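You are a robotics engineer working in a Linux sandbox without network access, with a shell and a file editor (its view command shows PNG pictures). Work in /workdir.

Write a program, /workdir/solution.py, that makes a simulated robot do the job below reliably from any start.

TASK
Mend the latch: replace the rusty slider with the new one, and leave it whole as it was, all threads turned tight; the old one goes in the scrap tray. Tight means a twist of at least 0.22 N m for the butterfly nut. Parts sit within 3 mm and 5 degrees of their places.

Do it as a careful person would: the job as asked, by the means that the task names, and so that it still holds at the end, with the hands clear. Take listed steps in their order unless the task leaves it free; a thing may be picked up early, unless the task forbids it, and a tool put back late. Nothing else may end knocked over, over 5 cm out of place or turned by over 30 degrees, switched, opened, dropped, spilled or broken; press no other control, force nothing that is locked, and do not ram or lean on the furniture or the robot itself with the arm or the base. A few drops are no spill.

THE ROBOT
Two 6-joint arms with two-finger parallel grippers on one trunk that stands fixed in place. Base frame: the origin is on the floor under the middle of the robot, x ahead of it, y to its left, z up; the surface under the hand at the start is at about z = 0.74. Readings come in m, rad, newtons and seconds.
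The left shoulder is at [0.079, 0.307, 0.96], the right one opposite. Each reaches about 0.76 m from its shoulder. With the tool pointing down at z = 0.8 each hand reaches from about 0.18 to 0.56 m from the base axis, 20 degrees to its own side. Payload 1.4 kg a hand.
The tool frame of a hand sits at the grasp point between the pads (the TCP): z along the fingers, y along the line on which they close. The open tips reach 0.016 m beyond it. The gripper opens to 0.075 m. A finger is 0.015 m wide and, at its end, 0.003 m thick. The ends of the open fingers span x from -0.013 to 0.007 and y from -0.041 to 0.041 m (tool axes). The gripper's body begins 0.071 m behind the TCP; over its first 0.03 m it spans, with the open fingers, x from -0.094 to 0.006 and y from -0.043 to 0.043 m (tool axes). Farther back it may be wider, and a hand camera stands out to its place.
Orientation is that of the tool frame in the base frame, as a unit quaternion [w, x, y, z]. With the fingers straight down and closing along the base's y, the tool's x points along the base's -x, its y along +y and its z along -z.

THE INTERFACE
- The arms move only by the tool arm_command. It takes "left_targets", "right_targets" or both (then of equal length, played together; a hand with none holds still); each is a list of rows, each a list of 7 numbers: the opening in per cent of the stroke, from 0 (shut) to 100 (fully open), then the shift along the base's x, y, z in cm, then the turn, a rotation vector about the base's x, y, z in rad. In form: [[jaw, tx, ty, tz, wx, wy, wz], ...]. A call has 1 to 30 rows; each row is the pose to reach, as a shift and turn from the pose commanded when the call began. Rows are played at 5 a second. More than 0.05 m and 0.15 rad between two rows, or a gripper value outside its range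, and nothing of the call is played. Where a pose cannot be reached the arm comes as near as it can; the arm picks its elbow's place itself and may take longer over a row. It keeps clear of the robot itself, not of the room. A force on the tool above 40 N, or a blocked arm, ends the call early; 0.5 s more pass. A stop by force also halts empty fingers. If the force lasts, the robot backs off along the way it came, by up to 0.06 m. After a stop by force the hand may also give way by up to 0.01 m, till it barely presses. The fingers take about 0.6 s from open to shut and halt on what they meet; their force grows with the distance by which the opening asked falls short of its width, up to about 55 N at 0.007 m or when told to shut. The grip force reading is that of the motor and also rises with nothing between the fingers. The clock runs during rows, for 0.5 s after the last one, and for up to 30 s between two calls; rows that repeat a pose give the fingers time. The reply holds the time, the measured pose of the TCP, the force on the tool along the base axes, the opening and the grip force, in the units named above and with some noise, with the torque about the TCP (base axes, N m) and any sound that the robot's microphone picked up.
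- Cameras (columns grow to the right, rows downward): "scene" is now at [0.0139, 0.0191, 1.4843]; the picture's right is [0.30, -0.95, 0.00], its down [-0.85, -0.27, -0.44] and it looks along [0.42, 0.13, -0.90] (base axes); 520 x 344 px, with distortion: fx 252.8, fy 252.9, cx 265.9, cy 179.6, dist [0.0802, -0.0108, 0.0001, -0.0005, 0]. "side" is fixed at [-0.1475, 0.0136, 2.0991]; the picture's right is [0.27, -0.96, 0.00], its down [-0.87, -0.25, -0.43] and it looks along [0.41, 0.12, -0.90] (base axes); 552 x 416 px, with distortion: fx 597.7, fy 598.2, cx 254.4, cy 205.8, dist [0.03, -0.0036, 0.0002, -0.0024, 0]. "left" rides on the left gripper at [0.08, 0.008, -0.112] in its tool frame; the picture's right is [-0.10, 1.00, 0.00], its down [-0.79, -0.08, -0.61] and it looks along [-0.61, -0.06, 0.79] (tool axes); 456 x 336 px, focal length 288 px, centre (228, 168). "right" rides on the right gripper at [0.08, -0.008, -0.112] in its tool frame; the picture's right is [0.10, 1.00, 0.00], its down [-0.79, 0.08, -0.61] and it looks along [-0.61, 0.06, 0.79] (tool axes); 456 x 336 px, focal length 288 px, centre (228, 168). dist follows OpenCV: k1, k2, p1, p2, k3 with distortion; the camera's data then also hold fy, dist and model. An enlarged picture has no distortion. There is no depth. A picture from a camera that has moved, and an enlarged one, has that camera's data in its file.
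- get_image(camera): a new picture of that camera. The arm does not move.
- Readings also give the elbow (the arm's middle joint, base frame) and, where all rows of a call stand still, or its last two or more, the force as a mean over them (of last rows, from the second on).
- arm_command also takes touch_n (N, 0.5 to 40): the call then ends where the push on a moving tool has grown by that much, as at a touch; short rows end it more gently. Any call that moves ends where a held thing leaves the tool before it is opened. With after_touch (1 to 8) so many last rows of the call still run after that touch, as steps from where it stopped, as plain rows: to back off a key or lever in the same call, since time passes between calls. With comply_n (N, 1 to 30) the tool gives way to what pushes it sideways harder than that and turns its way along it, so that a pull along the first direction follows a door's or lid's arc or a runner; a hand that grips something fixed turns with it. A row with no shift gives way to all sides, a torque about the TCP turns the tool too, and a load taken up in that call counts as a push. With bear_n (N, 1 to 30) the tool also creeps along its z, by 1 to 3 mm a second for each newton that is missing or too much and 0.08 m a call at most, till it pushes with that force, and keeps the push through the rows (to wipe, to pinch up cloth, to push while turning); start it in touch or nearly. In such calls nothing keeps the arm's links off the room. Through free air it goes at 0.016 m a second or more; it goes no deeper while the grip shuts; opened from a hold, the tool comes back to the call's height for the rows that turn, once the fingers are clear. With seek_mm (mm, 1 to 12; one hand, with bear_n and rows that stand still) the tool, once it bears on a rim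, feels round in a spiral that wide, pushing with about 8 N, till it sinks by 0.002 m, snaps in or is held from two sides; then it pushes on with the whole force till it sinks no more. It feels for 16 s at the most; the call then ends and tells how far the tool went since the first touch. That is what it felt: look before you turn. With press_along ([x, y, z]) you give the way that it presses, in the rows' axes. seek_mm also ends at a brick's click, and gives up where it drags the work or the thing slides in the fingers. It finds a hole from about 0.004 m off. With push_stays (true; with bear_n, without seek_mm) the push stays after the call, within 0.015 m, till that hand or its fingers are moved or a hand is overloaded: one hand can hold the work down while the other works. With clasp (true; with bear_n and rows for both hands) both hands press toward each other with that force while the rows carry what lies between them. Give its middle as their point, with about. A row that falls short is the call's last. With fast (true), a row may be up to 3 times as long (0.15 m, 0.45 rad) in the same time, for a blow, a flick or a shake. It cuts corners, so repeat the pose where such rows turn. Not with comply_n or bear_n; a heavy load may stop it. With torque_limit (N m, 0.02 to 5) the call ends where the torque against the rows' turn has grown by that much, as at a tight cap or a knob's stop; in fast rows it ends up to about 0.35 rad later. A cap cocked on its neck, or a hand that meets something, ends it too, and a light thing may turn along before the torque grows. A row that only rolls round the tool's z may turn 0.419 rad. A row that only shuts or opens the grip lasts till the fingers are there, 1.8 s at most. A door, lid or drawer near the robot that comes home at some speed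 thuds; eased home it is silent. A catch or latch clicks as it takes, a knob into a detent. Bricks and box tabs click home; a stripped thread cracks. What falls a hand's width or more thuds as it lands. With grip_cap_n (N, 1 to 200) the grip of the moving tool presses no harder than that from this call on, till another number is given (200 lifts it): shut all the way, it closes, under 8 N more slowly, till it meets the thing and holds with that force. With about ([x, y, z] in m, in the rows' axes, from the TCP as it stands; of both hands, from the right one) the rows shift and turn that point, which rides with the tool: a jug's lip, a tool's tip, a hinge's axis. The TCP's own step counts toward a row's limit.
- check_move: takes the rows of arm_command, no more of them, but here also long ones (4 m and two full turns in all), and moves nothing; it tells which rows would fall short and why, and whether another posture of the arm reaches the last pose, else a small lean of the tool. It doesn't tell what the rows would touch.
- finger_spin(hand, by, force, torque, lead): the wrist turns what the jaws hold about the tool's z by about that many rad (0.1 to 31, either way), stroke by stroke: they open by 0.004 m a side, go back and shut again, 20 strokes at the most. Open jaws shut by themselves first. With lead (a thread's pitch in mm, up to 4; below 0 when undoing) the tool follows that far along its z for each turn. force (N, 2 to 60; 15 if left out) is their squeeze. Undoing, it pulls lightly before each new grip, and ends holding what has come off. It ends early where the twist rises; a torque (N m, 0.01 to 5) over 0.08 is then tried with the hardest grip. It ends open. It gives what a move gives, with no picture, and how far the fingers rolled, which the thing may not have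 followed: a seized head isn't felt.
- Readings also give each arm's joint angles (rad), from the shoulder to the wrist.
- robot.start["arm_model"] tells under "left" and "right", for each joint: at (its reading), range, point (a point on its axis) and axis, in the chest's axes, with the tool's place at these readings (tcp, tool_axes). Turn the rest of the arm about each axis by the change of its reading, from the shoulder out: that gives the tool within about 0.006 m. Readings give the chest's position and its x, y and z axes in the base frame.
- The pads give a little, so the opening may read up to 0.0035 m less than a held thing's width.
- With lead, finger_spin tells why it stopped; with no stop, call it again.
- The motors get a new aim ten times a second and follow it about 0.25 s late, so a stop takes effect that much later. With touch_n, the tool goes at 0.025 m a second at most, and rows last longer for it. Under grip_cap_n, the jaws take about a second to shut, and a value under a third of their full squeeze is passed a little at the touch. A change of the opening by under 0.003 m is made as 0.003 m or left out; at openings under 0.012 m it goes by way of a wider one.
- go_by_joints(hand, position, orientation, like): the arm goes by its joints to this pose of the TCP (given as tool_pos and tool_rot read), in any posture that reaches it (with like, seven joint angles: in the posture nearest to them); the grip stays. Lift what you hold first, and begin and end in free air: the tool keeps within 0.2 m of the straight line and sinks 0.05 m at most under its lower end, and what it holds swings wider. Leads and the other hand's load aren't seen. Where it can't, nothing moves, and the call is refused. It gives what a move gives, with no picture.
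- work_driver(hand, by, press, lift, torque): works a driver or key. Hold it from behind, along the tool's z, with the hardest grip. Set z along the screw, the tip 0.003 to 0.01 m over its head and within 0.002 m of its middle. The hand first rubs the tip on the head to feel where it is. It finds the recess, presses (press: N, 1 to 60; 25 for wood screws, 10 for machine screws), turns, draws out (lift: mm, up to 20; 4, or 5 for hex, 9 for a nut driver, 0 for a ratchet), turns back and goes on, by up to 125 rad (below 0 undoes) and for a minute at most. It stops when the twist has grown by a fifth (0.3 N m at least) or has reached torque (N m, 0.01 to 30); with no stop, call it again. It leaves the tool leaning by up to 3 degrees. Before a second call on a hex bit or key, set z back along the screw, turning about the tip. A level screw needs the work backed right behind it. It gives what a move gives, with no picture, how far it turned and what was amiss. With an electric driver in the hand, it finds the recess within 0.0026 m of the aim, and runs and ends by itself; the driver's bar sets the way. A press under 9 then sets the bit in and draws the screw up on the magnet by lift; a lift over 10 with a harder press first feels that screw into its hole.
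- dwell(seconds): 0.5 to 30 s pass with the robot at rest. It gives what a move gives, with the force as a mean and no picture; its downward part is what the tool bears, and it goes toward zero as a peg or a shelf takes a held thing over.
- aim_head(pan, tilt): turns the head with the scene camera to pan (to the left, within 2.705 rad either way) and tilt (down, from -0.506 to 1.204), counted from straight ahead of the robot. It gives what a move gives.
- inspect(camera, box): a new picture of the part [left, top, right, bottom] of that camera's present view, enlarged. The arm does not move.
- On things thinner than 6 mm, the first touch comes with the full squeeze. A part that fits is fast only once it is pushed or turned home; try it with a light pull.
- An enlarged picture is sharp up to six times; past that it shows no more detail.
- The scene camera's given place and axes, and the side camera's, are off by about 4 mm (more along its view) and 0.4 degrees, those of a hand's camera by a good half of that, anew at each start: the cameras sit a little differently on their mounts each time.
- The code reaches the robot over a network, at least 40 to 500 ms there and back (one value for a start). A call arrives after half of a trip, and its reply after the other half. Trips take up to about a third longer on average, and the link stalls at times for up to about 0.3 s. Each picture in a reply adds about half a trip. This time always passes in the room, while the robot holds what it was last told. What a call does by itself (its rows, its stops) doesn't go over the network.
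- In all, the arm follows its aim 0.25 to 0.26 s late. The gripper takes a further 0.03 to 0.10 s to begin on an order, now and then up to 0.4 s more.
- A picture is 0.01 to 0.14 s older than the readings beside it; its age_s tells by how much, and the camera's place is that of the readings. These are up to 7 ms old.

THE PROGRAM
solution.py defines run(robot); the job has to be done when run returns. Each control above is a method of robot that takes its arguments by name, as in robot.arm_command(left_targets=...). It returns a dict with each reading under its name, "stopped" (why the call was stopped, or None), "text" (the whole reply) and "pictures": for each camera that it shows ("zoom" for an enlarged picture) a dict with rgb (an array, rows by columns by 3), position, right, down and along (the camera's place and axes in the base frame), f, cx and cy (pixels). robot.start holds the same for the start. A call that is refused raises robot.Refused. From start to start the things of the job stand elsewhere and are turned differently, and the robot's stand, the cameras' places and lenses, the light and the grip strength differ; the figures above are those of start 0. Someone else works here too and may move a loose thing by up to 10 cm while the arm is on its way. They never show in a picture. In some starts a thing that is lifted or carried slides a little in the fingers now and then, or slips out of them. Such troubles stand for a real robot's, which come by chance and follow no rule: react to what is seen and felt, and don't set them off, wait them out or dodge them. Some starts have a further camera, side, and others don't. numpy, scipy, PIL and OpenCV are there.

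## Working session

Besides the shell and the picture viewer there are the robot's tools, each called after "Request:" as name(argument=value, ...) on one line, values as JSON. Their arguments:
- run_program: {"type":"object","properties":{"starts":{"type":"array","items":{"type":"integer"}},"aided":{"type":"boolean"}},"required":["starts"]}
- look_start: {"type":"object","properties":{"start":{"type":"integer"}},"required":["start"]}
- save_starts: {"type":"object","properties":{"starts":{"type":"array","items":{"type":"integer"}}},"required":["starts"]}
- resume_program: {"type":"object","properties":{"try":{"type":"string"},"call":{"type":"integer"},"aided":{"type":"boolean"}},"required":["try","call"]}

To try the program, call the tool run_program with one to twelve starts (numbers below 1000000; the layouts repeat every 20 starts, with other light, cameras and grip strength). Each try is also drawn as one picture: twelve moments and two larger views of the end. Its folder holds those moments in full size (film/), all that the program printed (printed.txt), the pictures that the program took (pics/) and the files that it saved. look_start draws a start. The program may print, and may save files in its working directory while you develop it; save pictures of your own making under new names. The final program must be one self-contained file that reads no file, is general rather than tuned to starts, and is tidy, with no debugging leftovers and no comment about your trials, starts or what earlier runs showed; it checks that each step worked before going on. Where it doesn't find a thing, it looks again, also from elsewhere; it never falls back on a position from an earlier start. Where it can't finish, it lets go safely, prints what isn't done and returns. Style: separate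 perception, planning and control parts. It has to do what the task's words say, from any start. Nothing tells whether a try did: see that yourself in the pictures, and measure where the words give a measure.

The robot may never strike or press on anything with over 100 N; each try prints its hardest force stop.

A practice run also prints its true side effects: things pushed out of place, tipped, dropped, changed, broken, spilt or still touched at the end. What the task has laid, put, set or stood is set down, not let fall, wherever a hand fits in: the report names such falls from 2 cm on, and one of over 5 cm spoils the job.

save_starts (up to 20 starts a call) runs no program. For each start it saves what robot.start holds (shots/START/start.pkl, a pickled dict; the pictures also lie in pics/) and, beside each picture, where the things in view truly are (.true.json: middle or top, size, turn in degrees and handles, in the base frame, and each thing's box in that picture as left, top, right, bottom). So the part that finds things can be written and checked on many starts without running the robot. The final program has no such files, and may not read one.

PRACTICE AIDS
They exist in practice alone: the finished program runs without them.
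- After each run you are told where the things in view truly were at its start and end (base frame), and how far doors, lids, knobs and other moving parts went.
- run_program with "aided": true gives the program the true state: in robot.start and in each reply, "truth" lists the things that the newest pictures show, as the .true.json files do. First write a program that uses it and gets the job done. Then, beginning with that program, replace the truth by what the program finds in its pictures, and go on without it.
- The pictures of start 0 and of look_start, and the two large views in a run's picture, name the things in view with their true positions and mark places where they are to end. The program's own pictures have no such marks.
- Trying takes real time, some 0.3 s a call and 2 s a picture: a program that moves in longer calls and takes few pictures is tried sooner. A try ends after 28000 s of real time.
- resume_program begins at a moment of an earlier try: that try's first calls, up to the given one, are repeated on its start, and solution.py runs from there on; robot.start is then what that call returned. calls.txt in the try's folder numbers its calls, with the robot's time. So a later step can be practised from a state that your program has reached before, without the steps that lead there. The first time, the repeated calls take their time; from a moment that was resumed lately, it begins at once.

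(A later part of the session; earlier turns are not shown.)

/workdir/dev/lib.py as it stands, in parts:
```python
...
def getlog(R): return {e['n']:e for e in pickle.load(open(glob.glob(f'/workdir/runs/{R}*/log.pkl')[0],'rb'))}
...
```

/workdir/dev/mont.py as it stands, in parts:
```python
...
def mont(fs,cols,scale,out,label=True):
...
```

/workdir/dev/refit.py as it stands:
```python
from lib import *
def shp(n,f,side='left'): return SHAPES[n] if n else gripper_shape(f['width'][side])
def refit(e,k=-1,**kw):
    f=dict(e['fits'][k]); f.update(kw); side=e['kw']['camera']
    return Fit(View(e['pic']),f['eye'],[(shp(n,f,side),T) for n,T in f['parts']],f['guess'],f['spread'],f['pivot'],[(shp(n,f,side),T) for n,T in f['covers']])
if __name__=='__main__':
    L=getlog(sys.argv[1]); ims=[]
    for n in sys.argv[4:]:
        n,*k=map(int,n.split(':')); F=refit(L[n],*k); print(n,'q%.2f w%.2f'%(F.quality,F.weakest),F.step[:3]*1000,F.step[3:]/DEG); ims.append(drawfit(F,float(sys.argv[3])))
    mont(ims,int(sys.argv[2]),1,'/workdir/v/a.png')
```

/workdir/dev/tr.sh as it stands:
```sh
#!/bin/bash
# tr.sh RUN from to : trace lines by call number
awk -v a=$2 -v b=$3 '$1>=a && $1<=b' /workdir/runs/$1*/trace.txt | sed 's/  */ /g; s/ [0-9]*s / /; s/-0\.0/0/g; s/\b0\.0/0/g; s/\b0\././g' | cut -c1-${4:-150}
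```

Request:
run_program(starts=[105,94,112,101,103,109,115,116,117,113,100,107], aided=true)

```text
start 105: the program ran to its end; ended at 532 s after 211 calls; force stops 0; side effects: none; picture: runs/028_start105/film.png
truly, at the start (base frame, m): latch plate middle [0.306, 0.298, 0.759], turned -92.0 degrees; slider middle [0.33, 0.038, 0.757], turned -49.0 degrees; latch cover middle [0.305, 0.258, 0.775], turned -92.0 degrees; stop pin middle [0.307, 0.326, 0.765], turned -92.0 degrees; butterfly nut middle [0.253, 0.26, 0.78], turned -92.0 degrees; butterfly nut middle [0.356, 0.256, 0.78], turned -92.0 degrees; cylinder lock middle [0.305, 0.258, 0.776], turned -92.0 degrees; rusty slider middle [0.305, 0.278, 0.775], turned -92.0 degrees; scrap top [0.32, -0.142, 0.744], turned -100.0 degrees; lock holder middle [0.39, 0.53, 0.76], turned -90.0 degrees; scrap tray middle [0.32, -0.142, 0.752], turned -100.0 degrees; latch leaflet middle [0.573, 0.448, 0.873], turned -94.0 degrees; radio leaflet middle [0.609, -0.04, 0.873], turned 90.0 degrees
truly, at the end (base frame, m): latch plate middle [0.306, 0.298, 0.759], turned -92.0 degrees; slider middle [0.33, 0.038, 0.757], turned -49.0 degrees; latch cover middle [0.305, 0.258, 0.775], turned -92.0 degrees; stop pin middle [0.307, 0.326, 0.765], turned -92.0 degrees; butterfly nut middle [0.253, 0.26, 0.78], turned -92.0 degrees; butterfly nut middle [0.356, 0.256, 0.78], turned -92.0 degrees; cylinder lock middle [0.329, 0.223, 0.775], turned 57.0 degrees; rusty slider middle [0.305, 0.278, 0.775], turned -92.0 degrees; scrap top [0.32, -0.142, 0.744], turned -100.0 degrees; lock holder middle [0.387, 0.566, 0.76], turned -89.0 degrees
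SLIP lock 1 up 79 call 47
Trouble in standing the lock in the holder: the lock has slipped from the fingers.
Trouble in standing the lock in the holder: the left arm stopped: out of reach.
Trouble in standing the lock in the holder: something is in the left hand's way.
Trouble in standing the lock in the holder: the left arm stopped: out of reach.
Trouble in standing the lock in the holder: the left arm stopped: out of reach.
Trouble in standing the lock in the holder: the left arm stopped: out of reach.
Not done: standing the lock in the holder, standing the pin in the holder, scrapping the rusty slider, fitting the new slider, fitting the pin, tightening the first nut, tightening the second nut, fitting the lock, putting the holder back, the last look.
real 976s

start 94: the program ran to its end; ended at 236 s after 108 calls; force stops 0; side effects: none; picture: runs/028_start94/film.png
truly, at the start (base frame, m): latch plate middle [0.317, 0.307, 0.759], turned -108.0 degrees; slider middle [0.325, 0.075, 0.757], turned 6.0 degrees; latch cover middle [0.305, 0.269, 0.775], turned -108.0 degrees; stop pin middle [0.326, 0.333, 0.765], turned -108.0 degrees; butterfly nut middle [0.255, 0.285, 0.78], turned -108.0 degrees; butterfly nut middle [0.354, 0.252, 0.78], turned -108.0 degrees; cylinder lock middle [0.305, 0.269, 0.776], turned -108.0 degrees; rusty slider middle [0.311, 0.288, 0.775], turned -108.0 degrees; scrap top [0.359, -0.141, 0.744], turned -120.0 degrees; lock holder middle [0.39, 0.53, 0.76], turned -90.0 degrees; latch leaflet middle [0.575, 0.419, 0.873], turned -90.0 degrees; scrap tray middle [0.359, -0.141, 0.752], turned -120.0 degrees; radio leaflet middle [0.609, -0.04, 0.873], turned 90.0 degrees
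truly, at the end (base frame, m): latch plate middle [0.317, 0.307, 0.759], turned -108.0 degrees; slider middle [0.325, 0.075, 0.757], turned 6.0 degrees; latch cover middle [0.305, 0.269, 0.775], turned -108.0 degrees; stop pin middle [0.326, 0.333, 0.765], turned -108.0 degrees; butterfly nut middle [0.255, 0.285, 0.78], turned -108.0 degrees; butterfly nut middle [0.354, 0.252, 0.78], turned -108.0 degrees; cylinder lock middle [0.453, 0.288, 0.751], turned -145.0 degrees; rusty slider middle [0.311, 0.288, 0.775], turned -108.0 degrees; scrap top [0.359, -0.141, 0.744], turned -120.0 degrees; lock holder middle [0.385, 0.565, 0.76], turned -90.0 degrees; latch leaflet middle [0.575, 0.419, 0.873], turned -90.0 degrees; scrap tray middle [0.359, -0.141, 0.752], turned -120.0 degrees
SLIP lock 1 up 54 call 47
Trouble in standing the lock in the holder: the lock has slipped from the fingers.
Trouble in standing the lock in the holder: the fingers have missed the lock.
Trouble in standing the lock in the holder: the left arm stopped: out of reach.
Trouble in standing the lock in the holder: the left arm stopped: out of reach.
Trouble in standing the lock in the holder: the left arm stopped: out of reach.
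Trouble in standing the lock in the holder: the left arm stopped: out of reach.
Trouble in letting go: the left arm stopped: out of reach.
Trouble in letting go: the left arm stopped: out of reach.
Trouble in letting go: the left arm stopped: out of reach.
Trouble in letting go: the left arm stopped: out of reach.
Not done: standing the lock in the holder, standing the pin in the holder, scrapping the rusty slider, fitting the new slider, fitting the pin, tightening the first nut, tightening the second nut, fitting the lock, putting the holder back, the last look.
real 410s

start 112: the program ran to its end; ended at 870 s after 372 calls; force stops 1, the hardest at 46 N; side effects: none; picture: runs/028_start112/film.png
truly, at the start (base frame, m): latch plate middle [0.352, 0.313, 0.759], turned -85.0 degrees; slider middle [0.399, 0.07, 0.757], turned 154.0 degrees; latch cover middle [0.355, 0.274, 0.775], turned -85.0 degrees; stop pin middle [0.35, 0.341, 0.765], turned -85.0 degrees; butterfly nut middle [0.303, 0.269, 0.78], turned -85.0 degrees; butterfly nut middle [0.407, 0.278, 0.78], turned -85.0 degrees; cylinder lock middle [0.355, 0.274, 0.776], turned -85.0 degrees; rusty slider middle [0.354, 0.293, 0.775], turned -85.0 degrees; scrap top [0.374, -0.112, 0.744], turned -109.0 degrees; scrap tray middle [0.374, -0.112, 0.752], turned -109.0 degrees; lock holder middle [0.44, 0.58, 0.76], turned -90.0 degrees; radio leaflet middle [0.659, 0.01, 0.873], turned 90.0 degrees; latch leaflet middle [0.623, 0.522, 0.873], turned -90.0 degrees
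truly, at the end (base frame, m): latch plate middle [0.352, 0.313, 0.759], turned -85.0 degrees; slider middle [0.399, 0.07, 0.757], turned 154.0 degrees; latch cover middle [0.355, 0.274, 0.775], turned -85.0 degrees; stop pin middle [0.414, 0.577, 0.781], turned 104.0 degrees; butterfly nut middle [0.304, 0.269, 0.78], turned -85.0 degrees; butterfly nut middle [0.407, 0.278, 0.78], turned -85.0 degrees; cylinder lock middle [0.465, 0.577, 0.772], turned 135.0 degrees; rusty slider middle [0.359, 0.424, 0.776], turned -66.0 degrees; scrap top [0.374, -0.112, 0.744], turned -109.0 degrees; lock holder middle [0.439, 0.578, 0.76], turned -90.0 degrees
SLIP rusty slider 1 up 73 call 94
Trouble in scrapping the rusty slider: the rusty slider has slipped from the fingers.
Trouble in scrapping the rusty slider: the left arm stopped: stopped in row 5 (left hand): the force on the tool passed its limit at 46 N (the readings are from after the stop); the commanded pose is now the measured one.
Trouble in scrapping the rusty slider: the rusty slider is not where it seemed to lie.
Trouble in scrapping the rusty slider: the fingers have missed the rusty slider.
Trouble in scrapping the rusty slider: the fingers have missed the rusty slider.
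Trouble in scrapping the rusty slider: the fingers have missed the rusty slider.
Not done: scrapping the rusty slider, fitting the new slider, fitting the pin, tightening the first nut, tightening the second nut, fitting the lock, the last look.
real 1468s

start 101: the program ran to its end; ended at 1108 s after 368 calls; force stops 0; side effects: none; picture: runs/028_start101/film.png
truly, at the start (base frame, m): latch plate middle [0.384, 0.278, 0.759], turned -84.0 degrees; slider middle [0.367, 0.053, 0.757], turned -10.0 degrees; latch cover middle [0.388, 0.238, 0.775], turned -84.0 degrees; stop pin middle [0.381, 0.306, 0.765], turned -84.0 degrees; butterfly nut middle [0.336, 0.233, 0.78], turned -84.0 degrees; butterfly nut middle [0.44, 0.244, 0.78], turned -84.0 degrees; cylinder lock middle [0.388, 0.238, 0.776], turned -84.0 degrees; rusty slider middle [0.386, 0.258, 0.775], turned -84.0 degrees; scrap top [0.378, -0.121, 0.744], turned -108.0 degrees; scrap tray middle [0.378, -0.121, 0.752], turned -108.0 degrees; lock holder middle [0.44, 0.53, 0.76], turned -90.0 degrees; latch leaflet middle [0.628, 0.461, 0.873], turned -92.0 degrees; radio leaflet middle [0.659, -0.04, 0.873], turned 90.0 degrees
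truly, at the end (base frame, m): latch plate middle [0.384, 0.278, 0.759], turned -84.0 degrees; slider middle [0.386, 0.258, 0.775], turned -84.0 degrees; latch cover middle [0.388, 0.238, 0.775], turned -84.0 degrees; stop pin middle [0.381, 0.306, 0.765], turned -68.0 degrees; butterfly nut middle [0.336, 0.233, 0.78], turned -111.0 degrees; butterfly nut middle [0.44, 0.244, 0.78], turned -111.0 degrees; cylinder lock middle [0.388, 0.238, 0.776], turned -85.0 degrees; rusty slider middle [0.385, -0.119, 0.761], turned -19.0 degrees; scrap top [0.378, -0.121, 0.744], turned -108.0 degrees; lock holder middle [0.447, 0.528, 0.76], turned -90.0 degrees
SLIP new slider 1 up 39 call 132
Trouble in fitting the new slider: the new slider has slipped from the fingers.
SLIP pin 2 up 56 call 229
Trouble in fitting the pin: the pin has slipped from the fingers.
The latch is mended.
real 1501s

start 103: the program ran to its end; ended at 1033 s after 396 calls; force stops 0; side effects: none; picture: runs/028_start103/film.png
truly, at the start (base frame, m): latch plate middle [0.408, 0.293, 0.759], turned -73.0 degrees; slider middle [0.472, 0.045, 0.757], turned 29.0 degrees; latch cover middle [0.419, 0.255, 0.775], turned -73.0 degrees; stop pin middle [0.4, 0.32, 0.765], turned -73.0 degrees; butterfly nut middle [0.369, 0.24, 0.78], turned -73.0 degrees; butterfly nut middle [0.469, 0.27, 0.78], turned -73.0 degrees; cylinder lock middle [0.419, 0.255, 0.776], turned -73.0 degrees; rusty slider middle [0.413, 0.274, 0.775], turned -73.0 degrees; scrap top [0.451, -0.136, 0.744], turned -104.0 degrees; scrap tray middle [0.451, -0.136, 0.752], turned -104.0 degrees; lock holder middle [0.49, 0.58, 0.76], turned -90.0 degrees; latch leaflet middle [0.674, 0.47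, 0.873], turned -90.0 degrees
truly, at the end (base frame, m): latch plate middle [0.408, 0.293, 0.759], turned -73.0 degrees; slider middle [0.414, 0.274, 0.775], turned -73.0 degrees; latch cover middle [0.419, 0.255, 0.775], turned -73.0 degrees; stop pin middle [0.4, 0.32, 0.765], turned -74.0 degrees; butterfly nut middle [0.369, 0.24, 0.78], turned -100.0 degrees; butterfly nut middle [0.469, 0.27, 0.78], turned -100.0 degrees; cylinder lock middle [0.419, 0.255, 0.776], turned 34.0 degrees; rusty slider middle [0.457, -0.138, 0.761], turned -14.0 degrees; scrap top [0.451, -0.136, 0.744], turned -104.0 degrees
SLIP new slider 1 up 51 call 128
Trouble in fitting the new slider: the new slider has slipped from the fingers.
SLIP lock 2 up 84 call 290
Trouble in fitting the lock: the lock has slipped from the fingers.
The latch is mended.
real 1414s

start 109: the program ran to its end; ended at 1240 s after 469 calls; force stops 0; side effects: none; picture: runs/028_start109/film.png
truly, at the start (base frame, m): latch plate middle [0.404, 0.218, 0.759], turned -82.0 degrees; slider middle [0.415, -0.036, 0.757], turned -164.0 degrees; latch cover middle [0.409, 0.178, 0.775], turned -82.0 degrees; stop pin middle [0.4, 0.246, 0.765], turned -82.0 degrees; butterfly nut middle [0.358, 0.171, 0.78], turned -82.0 degrees; butterfly nut middle [0.461, 0.186, 0.78], turned -82.0 degrees; cylinder lock middle [0.409, 0.178, 0.776], turned -82.0 degrees; rusty slider middle [0.406, 0.198, 0.775], turned -82.0 degrees; scrap top [0.398, -0.199, 0.744], turned -116.0 degrees; scrap tray middle [0.398, -0.199, 0.752], turned -116.0 degrees; lock holder middle [0.44, 0.53, 0.76], turned -90.0 degrees; radio leaflet middle [0.659, -0.04, 0.873], turned 90.0 degrees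; latch leaflet middle [0.633, 0.412, 0.873], turned -91.0 degrees
truly, at the end (base frame, m): latch plate middle [0.404, 0.218, 0.759], turned -82.0 degrees; slider middle [0.406, 0.198, 0.775], turned -82.0 degrees; latch cover middle [0.409, 0.178, 0.775], turned -82.0 degrees; stop pin middle [0.4, 0.246, 0.765], turned -82.0 degrees; butterfly nut middle [0.358, 0.171, 0.78], turned -112.0 degrees; butterfly nut middle [0.461, 0.186, 0.78], turned -109.0 degrees; cylinder lock middle [0.476, 0.511, 0.806], turned -74.0 degrees; rusty slider middle [0.405, -0.206, 0.761], turned -34.0 degrees; scrap top [0.398, -0.199, 0.744], turned -116.0 degrees; lock holder middle [0.441, 0.53, 0.76], turned -90.0 degrees
Trouble in scrapping the rusty slider: the rusty slider does not come to rest where it should.
SLIP new slider 1 up 79 call 134
Trouble in fitting the new slider: the new slider has slipped from the fingers.
SLIP lock 2 up 62 call 294
Trouble in fitting the lock: the lock has slipped from the fingers.
Trouble in standing the lock in the holder: the left arm stopped: out of reach.
Trouble in standing the lock in the holder: the left arm stopped: out of reach.
Trouble in standing the lock in the holder: no hand can take the lock where it has to go.
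Trouble in standing the lock in the holder: the left arm stopped: out of reach.
Trouble in standing the lock in the holder: no hand can take the lock where it has to go.
Trouble in standing the lock in the holder: the left arm stopped: out of reach.
Not done: standing the lock in the holder, fitting the lock, the last look.
real 1754s

start 115: the program ran to its end; ended at 1039 s after 382 calls; force stops 0; side effects: none; picture: runs/028_start115/film.png
truly, at the start (base frame, m): latch plate middle [0.387, 0.169, 0.759], turned -104.0 degrees; slider middle [0.436, -0.044, 0.757], turned -173.0 degrees; latch cover middle [0.378, 0.13, 0.775], turned -104.0 degrees; stop pin middle [0.394, 0.196, 0.765], turned -104.0 degrees; butterfly nut middle [0.327, 0.142, 0.78], turned -104.0 degrees; butterfly nut middle [0.429, 0.118, 0.78], turned -104.0 degrees; cylinder lock middle [0.378, 0.13, 0.776], turned -104.0 degrees; rusty slider middle [0.383, 0.15, 0.775], turned -104.0 degrees; scrap top [0.408, -0.199, 0.744], turned -98.0 degrees; scrap tray middle [0.408, -0.199, 0.752], turned -98.0 degrees; latch leaflet middle [0.636, 0.399, 0.873], turned -91.0 degrees; lock holder middle [0.44, 0.53, 0.76], turned -90.0 degrees; radio leaflet middle [0.659, -0.04, 0.873], turned 90.0 degrees
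truly, at the end (base frame, m): latch plate middle [0.387, 0.169, 0.759], turned -104.0 degrees; slider middle [0.383, 0.15, 0.775], turned -103.0 degrees; latch cover middle [0.378, 0.13, 0.775], turned -104.0 degrees; stop pin middle [0.394, 0.196, 0.765], turned -105.0 degrees; butterfly nut middle [0.328, 0.142, 0.78], turned -130.0 degrees; butterfly nut middle [0.429, 0.118, 0.78], turned -130.0 degrees; cylinder lock middle [0.378, 0.13, 0.776], turned -102.0 degrees; rusty slider middle [0.414, -0.2, 0.761], turned -8.0 degrees; scrap top [0.408, -0.199, 0.744], turned -97.0 degrees; lock holder middle [0.44, 0.528, 0.76], turned -89.0 degrees
SLIP rusty slider 1 up 57 call 89
Trouble in scrapping the rusty slider: the rusty slider has slipped from the fingers.
SLIP new slider 2 up 55 call 190
Trouble in fitting the new slider: the new slider has slipped from the fingers.
The latch is mended.
real 1509s

start 116: the program ran to its end; ended at 1012 s after 359 calls; force stops 0; side effects: none; picture: runs/028_start116/film.png
truly, at the start (base frame, m): latch plate middle [0.337, 0.196, 0.759], turned -88.0 degrees; slider middle [0.338, -0.056, 0.757], turned 29.0 degrees; latch cover middle [0.338, 0.156, 0.775], turned -88.0 degrees; stop pin middle [0.335, 0.224, 0.765], turned -88.0 degrees; butterfly nut middle [0.286, 0.153, 0.78], turned -88.0 degrees; butterfly nut middle [0.39, 0.158, 0.78], turned -88.0 degrees; cylinder lock middle [0.338, 0.156, 0.776], turned -88.0 degrees; rusty slider middle [0.337, 0.176, 0.775], turned -88.0 degrees; scrap top [0.359, -0.222, 0.744], turned -78.0 degrees; scrap tray middle [0.359, -0.222, 0.752], turned -78.0 degrees; latch leaflet middle [0.574, 0.364, 0.873], turned -88.0 degrees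; lock holder middle [0.39, 0.48, 0.76], turned -90.0 degrees; radio leaflet middle [0.609, -0.09, 0.873], turned 90.0 degrees
truly, at the end (base frame, m): latch plate middle [0.337, 0.196, 0.759], turned -88.0 degrees; slider middle [0.338, 0.176, 0.775], turned -88.0 degrees; latch cover middle [0.338, 0.156, 0.775], turned -88.0 degrees; stop pin middle [0.335, 0.224, 0.765], turned -86.0 degrees; butterfly nut middle [0.286, 0.153, 0.78], turned -117.0 degrees; butterfly nut middle [0.39, 0.158, 0.78], turned -114.0 degrees; cylinder lock middle [0.338, 0.156, 0.776], turned -87.0 degrees; rusty slider middle [0.363, -0.218, 0.761], turned 12.0 degrees; scrap top [0.359, -0.222, 0.744], turned -78.0 degrees; lock holder middle [0.391, 0.478, 0.76], turned -90.0 degrees
Trouble in fitting the new slider: the right arm stopped: stopped in row 9 (right hand): the held thing left the tool; the commanded pose is now the measured one.
SLIP new slider 2 up 34 call 159
Trouble in fitting the new slider: the new slider has slipped from the fingers.
The latch is mended.
real 1416s

start 117: the program ran to its end; ended at 1712 s after 575 calls; force stops 0; side effects: none; picture: runs/028_start117/film.png
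truly, at the start (base frame, m): latch plate middle [0.416, 0.172, 0.759], turned -83.0 degrees; slider middle [0.384, -0.052, 0.757], turned -10.0 degrees; latch cover middle [0.42, 0.132, 0.775], turned -83.0 degrees; stop pin middle [0.412, 0.2, 0.765], turned -83.0 degrees; butterfly nut middle [0.369, 0.126, 0.78], turned -83.0 degrees; butterfly nut middle [0.472, 0.138, 0.78], turned -83.0 degrees; cylinder lock middle [0.42, 0.132, 0.776], turned -83.0 degrees; rusty slider middle [0.418, 0.152, 0.775], turned -83.0 degrees; scrap top [0.434, -0.158, 0.744], turned -94.0 degrees; scrap tray middle [0.434, -0.158, 0.752], turned -94.0 degrees; lock holder middle [0.49, 0.53, 0.76], turned -90.0 degrees; latch leaflet middle [0.681, 0.444, 0.873], turned -92.0 degrees
truly, at the end (base frame, m): latch plate middle [0.416, 0.171, 0.759], turned -83.0 degrees; slider middle [0.418, 0.152, 0.775], turned -83.0 degrees; latch cover middle [0.42, 0.132, 0.775], turned -83.0 degrees; stop pin middle [0.412, 0.199, 0.765], turned -80.0 degrees; butterfly nut middle [0.369, 0.126, 0.78], turned -110.0 degrees; butterfly nut middle [0.472, 0.138, 0.78], turned -111.0 degrees; cylinder lock middle [0.42, 0.132, 0.776], turned -83.0 degrees; rusty slider middle [0.439, -0.157, 0.761], turned -5.0 degrees; scrap top [0.434, -0.158, 0.744], turned -94.0 degrees
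SLIP new slider 1 up 94 call 126
Trouble in fitting the new slider: the new slider has slipped from the fingers.
SLIP new slider 2 up 56 call 160
Trouble in fitting the new slider: the new slider has slipped from the fingers.
Trouble in fitting the new slider: the new slider does not go under the cover.
Trouble in fitting the new slider: the new slider does not go under the cover.
Trouble in fitting the pin: the plate is not where it was.
The latch is mended.
real 2209s

start 113: the program ran to its end; ended at 1144 s after 404 calls; force stops 0; side effects: none; picture: runs/028_start113/film.png
truly, at the start (base frame, m): latch plate middle [0.354, 0.337, 0.759], turned -95.0 degrees; slider middle [0.361, 0.096, 0.757], turned 18.0 degrees; latch cover middle [0.351, 0.297, 0.775], turned -95.0 degrees; stop pin middle [0.356, 0.365, 0.765], turned -95.0 degrees; butterfly nut middle [0.299, 0.302, 0.78], turned -95.0 degrees; butterfly nut middle [0.402, 0.293, 0.78], turned -95.0 degrees; cylinder lock middle [0.351, 0.297, 0.776], turned -95.0 degrees; rusty slider middle [0.352, 0.317, 0.775], turned -95.0 degrees; scrap top [0.409, -0.117, 0.744], turned -72.0 degrees; scrap tray middle [0.409, -0.117, 0.752], turned -72.0 degrees; lock holder middle [0.44, 0.58, 0.76], turned -90.0 degrees; radio leaflet middle [0.659, 0.01, 0.873], turned 90.0 degrees; latch leaflet middle [0.623, 0.521, 0.873], turned -94.0 degrees
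truly, at the end (base frame, m): latch plate middle [0.354, 0.337, 0.759], turned -95.0 degrees; slider middle [0.352, 0.318, 0.775], turned -95.0 degrees; latch cover middle [0.351, 0.297, 0.775], turned -95.0 degrees; stop pin middle [0.356, 0.365, 0.765], turned -95.0 degrees; butterfly nut middle [0.299, 0.302, 0.78], turned -122.0 degrees; butterfly nut middle [0.402, 0.293, 0.78], turned -121.0 degrees; cylinder lock middle [0.351, 0.297, 0.776], turned 110.0 degrees; rusty slider middle [0.404, -0.117, 0.761], turned -163.0 degrees; scrap top [0.409, -0.117, 0.744], turned -72.0 degrees; lock holder middle [0.428, 0.61, 0.76], turned -86.0 degrees
SLIP new slider 1 up 48 call 119
Trouble in fitting the new slider: the new slider has slipped from the fingers.
SLIP lock 2 up 85 call 283
Trouble in fitting the lock: the lock has slipped from the fingers.
Trouble in standing the lock in the holder: the holder is not where it was.
The latch is mended.
real 1559s

start 100: the program ran to its end; ended at 1184 s after 440 calls; force stops 0; side effects: none; picture: runs/028_start100/film.png
truly, at the start (base frame, m): latch plate middle [0.374, 0.243, 0.759], turned -103.0 degrees; slider middle [0.419, -0.013, 0.757], turned 32.0 degrees; latch cover middle [0.365, 0.204, 0.775], turned -103.0 degrees; stop pin middle [0.38, 0.27, 0.765], turned -103.0 degrees; butterfly nut middle [0.314, 0.216, 0.78], turned -103.0 degrees; butterfly nut middle [0.416, 0.192, 0.78], turned -103.0 degrees; cylinder lock middle [0.365, 0.204, 0.776], turned -103.0 degrees; rusty slider middle [0.369, 0.224, 0.775], turned -103.0 degrees; scrap top [0.405, -0.169, 0.744], turned -93.0 degrees; scrap tray middle [0.405, -0.169, 0.752], turned -93.0 degrees; lock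 holder middle [0.44, 0.53, 0.76], turned -90.0 degrees; latch leaflet middle [0.618, 0.461, 0.873], turned -91.0 degrees; radio leaflet middle [0.659, -0.04, 0.873], turned 90.0 degrees
truly, at the end (base frame, m): latch plate middle [0.374, 0.243, 0.759], turned -103.0 degrees; slider middle [0.369, 0.224, 0.775], turned -103.0 degrees; latch cover middle [0.365, 0.204, 0.775], turned -103.0 degrees; stop pin middle [0.38, 0.27, 0.765], turned -87.0 degrees; butterfly nut middle [0.314, 0.216, 0.78], turned -130.0 degrees; butterfly nut middle [0.416, 0.192, 0.78], turned -129.0 degrees; cylinder lock middle [0.365, 0.204, 0.776], turned 2.0 degrees; rusty slider middle [0.408, -0.171, 0.761], turned -3.0 degrees; scrap top [0.405, -0.169, 0.744], turned -93.0 degrees; lock holder middle [0.435, 0.528, 0.76], turned -87.0 degrees
Trouble in fitting the new slider: the new slider is not where it was.
SLIP pin 2 up 57 call 233
Trouble in fitting the pin: the pin has slipped from the fingers.
SLIP lock 2 up 45 call 360
Trouble in fitting the lock: the lock has slipped from the fingers.
The latch is mended.
real 1595s

start 107: the program ran to its end; ended at 420 s after 215 calls; force stops 0; side effects: none; picture: runs/028_start107/film.png
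truly, at the start (base frame, m): latch plate middle [0.376, 0.26, 0.759], turned -88.0 degrees; slider middle [0.321, -0.017, 0.757], turned -14.0 degrees; latch cover middle [0.378, 0.22, 0.775], turned -88.0 degrees; stop pin middle [0.375, 0.288, 0.765], turned -88.0 degrees; butterfly nut middle [0.326, 0.218, 0.78], turned -88.0 degrees; butterfly nut middle [0.43, 0.222, 0.78], turned -88.0 degrees; cylinder lock middle [0.378, 0.22, 0.776], turned -88.0 degrees; rusty slider middle [0.377, 0.24, 0.775], turned -88.0 degrees; scrap top [0.345, -0.134, 0.744], turned -95.0 degrees; scrap tray middle [0.345, -0.134, 0.752], turned -95.0 degrees; lock holder middle [0.39, 0.53, 0.76], turned -90.0 degrees; latch leaflet middle [0.591, 0.42, 0.873], turned -90.0 degrees; radio leaflet middle [0.609, -0.04, 0.873], turned 90.0 degrees
truly, at the end (base frame, m): latch plate middle [0.376, 0.26, 0.759], turned -88.0 degrees; slider middle [0.321, -0.017, 0.757], turned -14.0 degrees; latch cover middle [0.377, 0.22, 0.775], turned -88.0 degrees; stop pin middle [0.371, 0.415, 0.755], turned 37.0 degrees; butterfly nut middle [0.326, 0.218, 0.78], turned -88.0 degrees; butterfly nut middle [0.429, 0.222, 0.78], turned -88.0 degrees; cylinder lock middle [0.416, 0.529, 0.772], turned 91.0 degrees; rusty slider middle [0.377, 0.24, 0.775], turned -88.0 degrees; scrap top [0.345, -0.134, 0.744], turned -95.0 degrees; lock holder middle [0.389, 0.53, 0.76], turned -90.0 degrees
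SLIP pin 1 up 71 call 64
Trouble in standing the pin in the holder: the pin has slipped from the fingers.
Trouble in standing the pin in the holder: the pin is not where it seemed to lie.
Trouble in standing the pin in the holder: the pin is not where it seemed to lie.
Trouble in standing the pin in the holder: the pin is not where it seemed to lie.
Trouble in standing the pin in the holder: the pin is not where it seemed to lie.
Trouble in standing the pin in the holder: the pin is not where it seemed to lie.
Not done: standing the pin in the holder, scrapping the rusty slider, fitting the new slider, fitting the pin, tightening the first nut, tightening the second nut, fitting the lock, the last look.
real 872s
```

```bash
cd /workdir; for r in 105 94 109; do echo == $r; grep -E "!!|MOVE |TROUBLE|fallen" runs/028_start$r/trace.txt | sed 's/  */ /g' | awk '$1>45' | grep -v heard | cut -c1-330 | tail -n +1 | head -60 | awk -v r=$r 'r!=109 || $1>290' | head -12; done
```

```text
== 105
49 139s TROUBLE the lock has slipped from the fingers
78 150s fallen lock True [487.6 293.7 805.5] [-70.1 50.7 89.1] [('lock', [0.329, 0.223, 0.775], 57.0, 102)]
79 150s MOVE lock left w24/0/-30 holder [26 0 5] 0
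83 210s !! arm_command ['left hand out of reach, approached as far as the arm can: row 7 (row 7: joint 4 at its end (1 is at the shoulder); short by 0.003 m and 0.087 rad)']
83 210s TROUBLE the left arm stopped: out of reach
109 217s fallen lock True [535.2 298.6 809. ] [-69.3 51.6 88.2] [('lock', [0.329, 0.223, 0.775], 57.0, 102)]
110 217s MOVE lock left w24/0/-45 holder [26 0 5] 0
113 281s !! arm_command ['the left forearm leant on something, up to 8 N']
115 290s TROUBLE something is in the left hand's way
141 296s fallen lock True [545.1 298.9 809. ] [-69. 51.1 88.6] [('lock', [0.329, 0.223, 0.775], 57.0, 102)]
142 296s MOVE lock left w24/0/-45 holder [26 0 5] 0
149 376s !! arm_command ['left hand out of reach, approached as far as the arm can: row 1 (row 1: joint 4 at its end (1 is at the shoulder); short by 0.005 m and 0.052 rad)']
== 94
49 118s TROUBLE the lock has slipped from the fingers
78 128s fallen lock False [('lock', [0.453, 0.288, 0.751], -145.0, 83)]
83 128s fallen lock True [278.2 267.8 802. ] [-127.7 19.8 107.6] [('lock', [0.453, 0.288, 0.751], -145.0, 83)]
84 128s MOVE lock left w16/180/100 None [254 516 748] 120
90 214s TROUBLE the fingers have missed the lock
94 219s !! arm_command ["left hand out of reach, approached as far as the arm can: row 6 (row 6: the arm would meet the robot's body; short by 0.005 m and 0.0 rad)"]
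94 219s TROUBLE the left arm stopped: out of reach
96 222s !! arm_command ["left hand out of reach, approached as far as the arm can: row 1 (row 1: the arm would meet the robot's body; short by 0.023 m and 0.0 rad)"]
96 222s TROUBLE the left arm stopped: out of reach
98 224s !! arm_command ["left hand out of reach, approached as far as the arm can: row 1 (row 1: the arm would meet the robot's body; short by 0.023 m and 0.0 rad)"]
98 224s TROUBLE the left arm stopped: out of reach
100 226s !! arm_command ["left hand out of reach, approached as far as the arm can: row 1 (row 1: the arm would meet the robot's body; short by 0.024 m and 0.0 rad)"]
== 109
295 872s TROUBLE the lock has slipped from the fingers
324 886s fallen lock True [559.1 254.7 793.8] [-66.9 52.7 87. ] [('lock', [0.476, 0.511, 0.806], -74.0, 0)]
325 886s MOVE lock left w24/0/-45 holder [26 0 5] 0
332 954s !! arm_command ['left hand out of reach, approached as far as the arm can: row 2 (row 2: joint 4 at its end (1 is at the shoulder); short by 0.01 m and 0.087 rad)']
332 954s TROUBLE the left arm stopped: out of reach
357 960s fallen lock True [581.1 252.6 795.9] [-67. 53. 86.7] [('lock', [0.476, 0.511, 0.806], -74.0, 0)]
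358 960s MOVE lock left w24/0/-45 holder [26 0 5] 0
361 1017s !! arm_command ['left hand out of reach, approached as far as the arm can: row 4 (row 4: joint 4 at its end (1 is at the shoulder); short by 0.003 m and 0.035 rad)']
361 1017s TROUBLE the left arm stopped: out of reach
386 1024s fallen lock True [588.8 260.3 819.5] [ 65.5 79.3 -59.1] [('lock', [0.476, 0.511, 0.806], -74.0, 0)]
387 1024s TROUBLE no hand can take the lock where it has to go
410 1024s fallen lock True [603.5 255.9 809.2] [-71.7 53.2 87.1] [('lock', [0.476, 0.511, 0.806], -74.0, 0)]
```

```bash
cd /workdir; dev/tr.sh 028_start105 70 79 120; echo; dev/tr.sh 028_start94 70 84 120; echo; dev/tr.sh 028_start109 316 325 120; cd dev; cat srch.py; cat > t.py <<'E'
from refit import *
ims=[]
for r,a,b in (('028_start105',74,78),('028_start94',74,83),('028_start109',320,324)):
    L=getlog(r); print([(n,L[n]['kw'].get('box')) for n in range(a,b+1) if n in L])
E
python3 t.py
```

```text
70 fit find_seated plate q0.57 w0.56 n2959 [1.7 1.4 -4.0][.2 .3 -.1]
70 fit measure lock q0.08 w0.04 n121 [.2 -.2 -5.2][.1 .1 0]
70 seated lock plate False col0.00
71 fit find_seated holder q0.75 w0.75 n341 [2.1 3.3 -4.5][.1 .1 0]
71 fit measure lock q0.09 w0.02 n133 [0 .1 2.3][0 0 0]
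71 seated lock holder False col0.29
72 fit find_seated plate q0.57 w0.55 n2900 [1.9 1.6 -4.5][.2 .2 -.1]
72 fit measure lock q0.07 w0.03 n156 [.1 0 -1.1][0 0 0]
72 seated lock plate False col0.00
73 fit find_seated holder q0.75 w0.74 n343 [2.0 3.0 -4.4][.1 0 0]
73 fit measure lock q0.06 w0.05 n141 [0 0 .4][0 0 0]
73 seated lock holder False col0.00
75 searchfit lock q0.45 [.3 -.8 -.2][4.0 .6 2.6] tilt 76
76 searchfit lock q0.37 [.1 -.3 -.1][-.1 -3.6 .2] tilt 56
77 searchfit lock q0.32 [.2 .6 .4][3.8 .9 1.0] tilt 99
78 searchfit lock q0.38 [-1.3 1.1 .3][1.0 8.9 -1.6] tilt 69
78 fallen lock True [487.6 293.7 805.5] [-70.1 50.7 89.1] [('lock', [.329, .223, .775], 57.0, 102)]
79 fit find_seated plate q0.58 w0.56 n2740 [1.8 1.6 -4.3][.2 .3 0]
79 fit measure pin q0.71 w0.62 n58 [0 0 .4][0 0 0]
79 seated pin plate True col0.40
79 MOVE lock left w24/0/-30 holder [26 0 5] 0

70 fit find_seated plate q0.57 w0.55 n2661 [-.2 -.3 .8][.4 -.2 -.1]
70 fit measure lock q0.09 w0.02 n171 [0 0 1.1][0 0 0]
70 seated lock plate False col0.00
71 fit find_seated holder q0.78 w0.76 n350 [-1.0 -1.3 1.8][.1 -.2 0]
71 fit measure lock q0.09 w0.02 n153 [.1 0 2.3][0 0 0]
71 seated lock holder False col0.43
72 fit find_seated plate q0.57 w0.55 n2653 [-.2 -.2 .8][.4 -.2 -.1]
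72 fit measure lock q0.06 w0.02 n174 [.2 -.1 -3.9][0 .1 0]
72 seated lock plate False col0.00
73 fit find_seated holder q0.78 w0.75 n351 [-.7 -1.0 1.5][.1 -.1 0]
73 fit measure lock q0.06 w0.04 n160 [.1 0 .1][0 0 0]
73 seated lock holder False col0.14
75 searchfit lock q0.25 [1.8 -.8 .7][-3.7 2.3 -2.8] tilt 56
76 searchfit lock q0.26 [-1.4 .7 0][.3 -1.8 -3.2] tilt 97
77 searchfit lock q0.33 [.4 .1 .4][4.1 3.7 -4.4] tilt 42
78 searchfit lock q0.28 [1.0 1.0 1.2][.2 1.0 -2.3] tilt 94
78 fallen lock False [('lock', [.453, .288, .751], -145.0, 83)]
80 searchfit lock q0.29 [-1.5 .5 -.2][.3 -1.4 -3.6] tilt 96
81 searchfit lock q0.40 [.6 -.8 0][8.9 1.9 4.6] tilt 104
82 searchfit lock q0.45 [-.6 .6 -.1][-1.0 -4.6 -3.0] tilt 100
83 searchfit lock q0.27 [.3 -.4 -.2][-2.6 -8.1 4.5] tilt 103
83 fallen lock True [278.2 267.8 802. ] [-127.7 19.8 107.6] [('lock', [.453, .288, .751], -145.0, 83)]
84 fit find_seated plate q0.57 w0.54 n2285 [-.2 -.4 1.0][.4 -.1 0]
84 fit measure pin q0.75 w0.69 n65 [-.1 -.1 .4][0 0 0]
84 seated pin plate True col0.60
84 MOVE lock left w16/180/100 None [254 516 748] 120

316 fit find_seated plate q0.66 w0.59 n2789 [-.5 -.3 1.3][-.1 .1 -.1]
316 fit measure lock q0.09 w0.04 n125 [0 -.3 -6.4][.1 0 0]
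316 seated lock plate False col0.00
317 fit find_seated holder q0.70 w0.67 n347 [1.5 1.6 -2.5][0 -.1 0]
317 fit measure lock q0.17 w0.15 n143 [.1 0 2.1][0 0 0]
317 seated lock holder False col0.71
318 fit find_seated plate q0.66 w0.59 n2709 [-.5 -.3 1.2][-.2 .1 -.1]
318 fit measure lock q0.04 w0.01 n161 [0 0 0][0 0 0]
318 seated lock plate False col0.00
319 fit find_seated holder q0.69 w0.67 n347 [1.4 1.6 -2.3][0 -.1 0]
319 fit measure lock q0.08 w0.05 n142 [-.1 -.2 -5.8][.1 0 0]
319 seated lock holder False col0.57
321 searchfit lock q0.51 [.6 -.5 .4][4.5 1.4 -1.1] tilt 75
322 searchfit lock q0.43 [-.1 .3 0][-1.7 7.6 1.4] tilt 48
323 searchfit lock q0.35 [-.5 1.5 .3][8.4 2.5 -2.5] tilt 104
324 searchfit lock q0.47 [-.8 -.3 -.7][1.1 .6 -3.5] tilt 96
324 fallen lock True [559.1 254.7 793.8] [-66.9 52.7 87. ] [('lock', [.476, .511, .806], -74.0, 0)]
325 fit find_seated plate q0.68 w0.64 n2616 [-.2 .2 .5][0 0 0]
325 fit measure pin q0.62 w0.52 n41 [0 0 .1][0 0 0]
325 seated pin plate True col1.00
325 MOVE lock left w24/0/-45 holder [26 0 5] 0
from plan_t import *
C=pickle.load(open('/tmp/cases.pkl','rb'))
def setup(c):
    sc=Scene(); sc.places=dict(c['places']); fk=Fake.__new__(Fake); fk.L=c['pics']; fk.start={'pictures':{'scene':0}}
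    lk=Lookout(fk,sc); lk.go_to(lk.posts[0]); lk.chart=Chart([lk.wide] + [lk.zoom((x, y, TABLE), 0.2) for x in (0.58, 0.32) for y in (-0.18, 0.58, 0.2)]); return lk
Q=[]
_m=Scene.measure
def m(s,*a): f=_m(s,*a); Q.append('%.2f'%f.quality); return f
Scene.measure=m
if __name__=='__main__':
  for k in map(int,sys.argv[1:]) if sys.argv[1:] else range(len(C)):
    c=C[k]; lk=setup(c); n=c['name']; t=time.time(); sc=lk.scene; sc.last[n]=c['T']; Q.clear()
    if not lk.find(n): print(k,n,'NOT FOUND'); continue
    T=sc.pose(n); sc.ground=lk.chart.ground(sc.others()); t1=time.time()-t
    pl=Planner(sc,chains); car={'rusty slider':'tray','new slider':'plate'}.get(n,'holder'); out=[]; at=sc.carrier(n)
    try:
        while sc.carrier(n)!=car:
            s,g,sp=pl.next_move(n,pl.goals(n,car)); out.append(s[0]+gname(g)+' c%.0f'%(1000*Space(sc.others(n)).around_hand(chains[s],sc.pose(n)@g.pose,g.opening))); sc.put(n,sp.place,sp.carrier)
    except Trouble as e: out.append('!!')
    mid=apply(T,SHAPES[n].middle); print(k,n[:5],at,*Q,(mid-c['t']['centre'])*1000,'tilt %.0f/%d'%(tilt_of(T)/DEG,c['t']['tilt']),*out,'%.0f+%.0fs'%(t1,time.time()-t-t1),flush=True)
[(74, [118, 110, 237, 188]), (75, [190, 115, 276, 173]), (76, [189, 123, 275, 180]), (77, [179, 115, 266, 172]), (78, [146, 160, 232, 218])]
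[(74, [97, 101, 231, 189]), (75, [163, 111, 250, 168]), (76, [120, 133, 207, 190]), (77, [138, 80, 225, 137]), (78, [112, 137, 199, 194]), (79, [88, 118, 228, 211]), (80, [119, 133, 206, 190]), (81, [159, 114, 245, 171]), (82, [172, 178, 259, 235]), (83, [112, 137, 199, 194])]
[(320, [192, 130, 332, 222]), (321, [208, 107, 294, 164]), (322, [222, 108, 309, 166]), (323, [183, 133, 269, 190]), (324, [221, 115, 308, 173])]
```

```bash
cd /workdir/dev; cat > t.py <<'E'
from refit import *
ims=[]
for r,ns in (('028_start105',(74,75,78)),('028_start94',(74,75,82)),('028_start109',(320,321,317))):
    L=getlog(r); ims+=[L[n]['pic']['rgb'][...,::-1] for n in ns]
mont(ims,3,1,'/workdir/v/a.png')
E
python3 t.py
```

```text
(no output)
```

View /workdir/v/a.png

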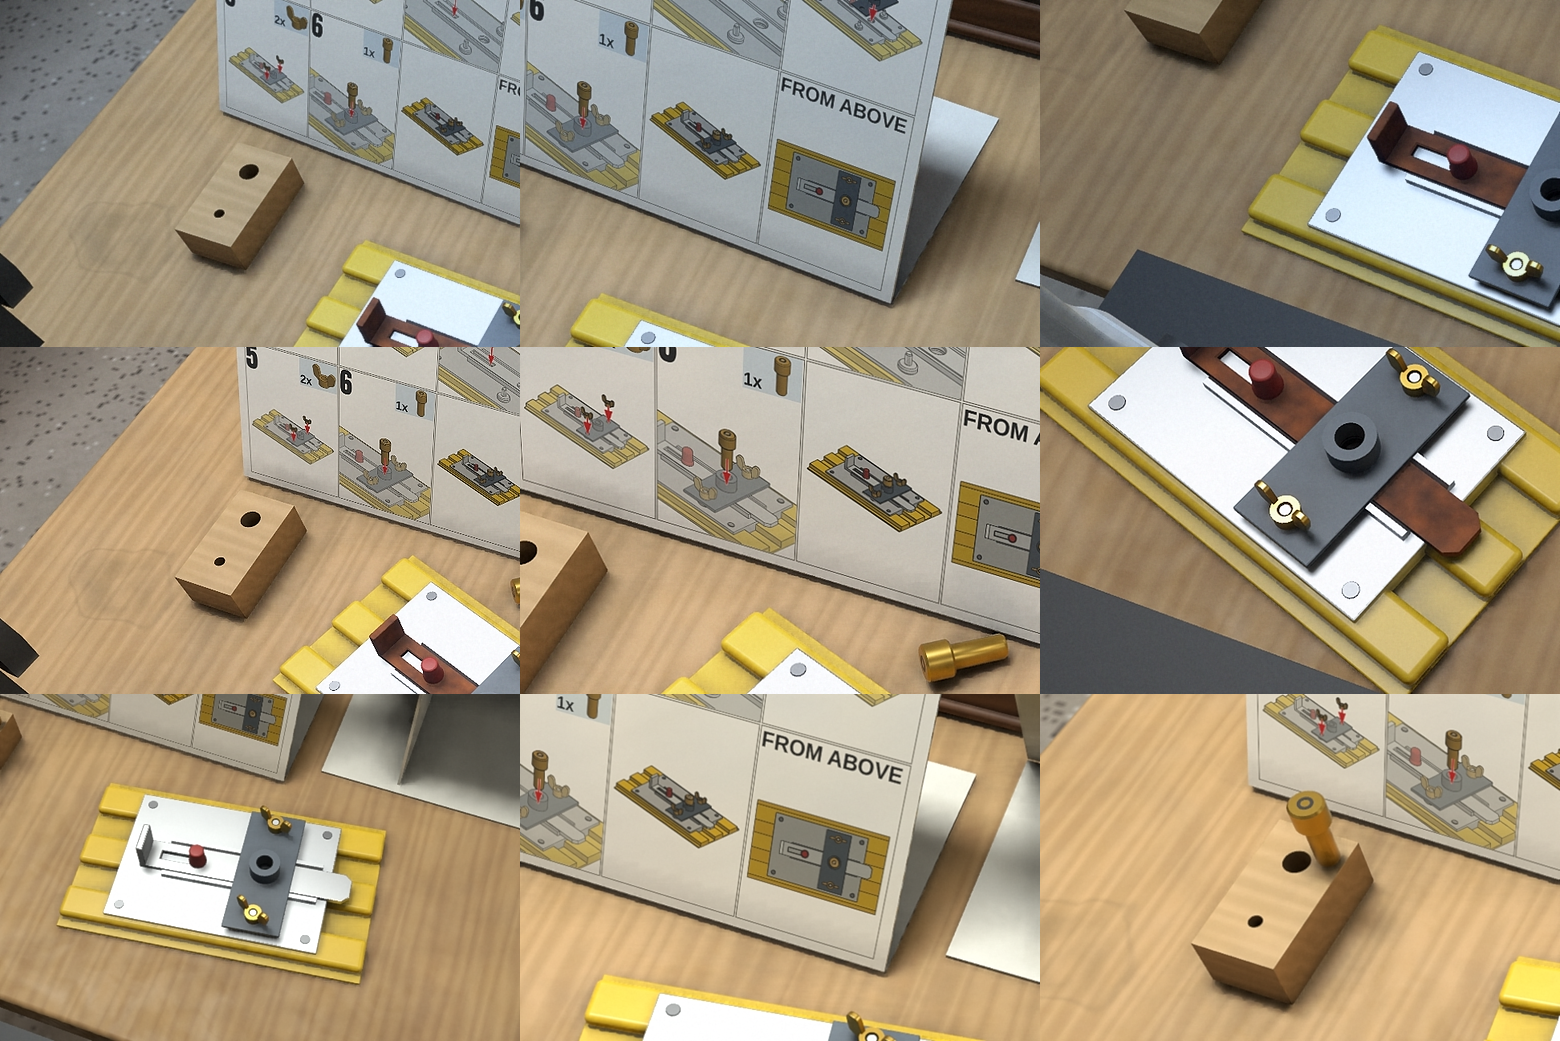

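```bash
cd /workdir; dev/tr.sh 028_start107 88 100 130 | grep -v -E "seated|measure"; echo; dev/tr.sh 028_start112 94 400 150 | grep -E "fallen|MOVE |TROUBLE|searchfit|settle|centre|!!" | head -44; grep -h -B1 "fallen.*True" runs/028_start{101,103,113,100,115,117,116}/trace.txt | grep -E "searchfit|fallen" | sed 's/  */ /g' | cut -c1-150
```

```text
92 searchfit pin q0.34 [-.8 -.2 -.7][-.7 1.0 3.1] tilt 79
93 searchfit pin q0.49 [.5 -.3 0][3.9 -1.0 3.3] tilt 39
94 searchfit pin q0.34 [-.1 .4 .2][-.6 .7 -.2] tilt 59
95 searchfit pin q0.30 [.3 .8 .6][-1.7 .8 -.6] tilt 58
95 fallen pin True [380.4 412.5 754.8] [-54. 5.4 147.9] [('pin', [.371, .415, .755], 37.0, 119)]
95 MOVE pin left w15/180/0 holder [-26 0 21] 120
96 travel left [365 417 822] off [2.2 3.3 5.6][.4 -.2 .4] trim [0 0 0][0 0 0]
97 searchfit pin q0.23 [-11.6 1.5 -12.2][-3.1 -1.6 -2.3] tilt 42
97 TROUBLE the pin is not where it seemed to lie
97 SURVEY
97 FREE_HANDS
99 travel left [99 516 990] off [.7 -.6 -.5][.2 -.5 -.7] trim [0 0 0][0 0 0]

96 TROUBLE the rusty slider has slipped from the fingers
117 searchfit rusty slider q0.13 [-.9 .6 0][0 2.7 0] tilt 14
118 searchfit rusty slider q0.36 [-4.4 -.2 -1.1][-4.0 -12.5 1.0] tilt 13
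119 searchfit rusty slider q0.43 [1.4 -.4 .2][-2.5 -13.8 1.4] tilt 14
120 searchfit rusty slider q0.19 [-1.2 -.3 -.4][4.3 6.2 -.3] tilt 29
120 fallen rusty slider True [219.2 595.3 747.4] [-12.6 -9. 89.4] [('rusty slider', [.358, .426, .776], -66.0, 7)]
124 MOVE rusty slider left w6/-90/0 tray [-5 0 4] 180
126 searchfit rusty slider q0.35 [-15.2 -3.2 -6.9][.4 -11.1 .2] tilt 25
127 settle z38 off [-1.8 -.4 -1.3][-.3 .2 .4] F [-1 0 -0] w26.0
128 searchfit rusty slider q0.40 [-7.6 .7 -9.9][1.2 -15.7 .6] tilt 41
130 centre_on z-6 off [-1.5 -2.0 7.5][-.7 -1.6 1.3] F [-14 -5 24] w26.0
131 !! arm_command ['stopped in row 5 (left hand): the force on the tool passed its limit at 46 N (the readings are from after the stop); the commande
131 TROUBLE the left arm stopped: stopped in row 5 (left hand): the force on the tool passed its limit at 46 N (the readings are from after the stop);
154 searchfit rusty slider q0.39 [-3.4 -.1 -.9][1.1 -13.1 .4] tilt 13
155 searchfit rusty slider q0.40 [-3.3 -.7 -1.2][-.6 -12.6 .2] tilt 13
156 searchfit rusty slider q0.31 [-3.3 .6 -.3][-1.1 -13.0 0] tilt 13
157 searchfit rusty slider q0.37 [-3.2 .2 -.6][-.9 -13.0 .1] tilt 13
157 fallen rusty slider False [('rusty slider', [.358, .426, .776], -66.0, 7)]
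159 searchfit rusty slider q0.08 [1.2 -1.7 -1.2][-6.5 .5 0] tilt 12
162 fallen rusty slider False [('rusty slider', [.358, .426, .776], -66.0, 7)]
164 searchfit rusty slider q0.10 [-.3 -.4 -.5][-.1 -.3 0] tilt 13
165 searchfit rusty slider q0.08 [-.2 -1.3 -1.3][3.8 .2 -.1] tilt 19
166 searchfit rusty slider q0.09 [.2 -1.1 -.9][-1.8 -1.9 0] tilt 19
167 searchfit rusty slider q0.15 [-.4 -.3 -.4][-2.2 -.5 .1] tilt 15
167 fallen rusty slider False [('rusty slider', [.358, .426, .776], -66.0, 7)]
182 fallen rusty slider False [('rusty slider', [.358, .426, .776], -66.0, 7)]
183 fallen rusty slider False [('rusty slider', [.358, .426, .776], -66.0, 7)]
184 fallen rusty slider False [('rusty slider', [.358, .426, .776], -66.0, 7)]
198 searchfit rusty slider q0.43 [-2.8 .7 -.1][-6.6 -12.3 1.9] tilt 23
199 searchfit rusty slider q0.43 [-3.6 -.1 -1.0][.4 -13.5 .3] tilt 14
200 searchfit rusty slider q0.42 [-3.0 -.4 -1.0][-1.1 -13.4 .2] tilt 13
201 searchfit rusty slider q0.44 [-1.5 -.1 -.4][10.2 3.6 -.8] tilt 15
201 fallen rusty slider True [208.6 626. 748.5] [-13.5 -9. 89.4] [('rusty slider', [.358, .426, .776], -66.0, 7)]
201 MOVE rusty slider left w6/-90/-20 tray [-5 0 4] 180
203 searchfit rusty slider q0.24 [2.5 -3.2 1.7][3.9 -1.0 -1.0] tilt 16
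203 TROUBLE the rusty slider is not where it seemed to lie
224 searchfit rusty slider q0.35 [-2.8 -.2 -.8][-1.6 -13.0 0] tilt 13
225 searchfit rusty slider q0.31 [-1.3 .4 .1][-2.4 -13.0 .5] tilt 20
226 searchfit rusty slider q0.41 [-3.4 .9 -.2][-1.1 -12.8 .1] tilt 13
227 searchfit rusty slider q0.42 [-3.2 .6 -.4][-2.1 -13.0 -.1] tilt 13
227 fallen rusty slider False [('rusty slider', [.358, .426, .776], -66.0, 7)]
230 searchfit rusty slider q0.08 [1.1 -.8 -.4][-1.7 -.8 0] tilt 22
232 fallen rusty slider False [('rusty slider', [.358, .426, .776], -66.0, 7)]
234 searchfit rusty slider q0.12 [-1.8 -.6 -.9][-2.6 -.9 -.4] tilt 13
320 804s searchfit lock q0.67 [0.4 -1.5 -0.7][-2.8 -0.1 -3.0] tilt 58
320 804s fallen lock True [467.6 476.7 745.6] [ 64.6 28.6 -114.9] [('lock', [0.452, 0.453, 0.76], -30.0, 58)]
309 849s searchfit lock q0.64 [0.8 0.1 0.2][1.6 -0.6 -0.9] tilt 82
309 849s fallen lock True [484. 541.2 747.6] [ 73.9 55.5 -85.2] [('lock', [0.473, 0.525, 0.751], 149.0, 83)]
262 701s searchfit pin q0.67 [0.2 0.3 0.3][0.1 0.3 0.0] tilt 0
262 701s fallen pin True [410.7 484.4 740. ] [0.1 0.3 0. ] [('pin', [0.404, 0.475, 0.759], 19.0, 0)]
```

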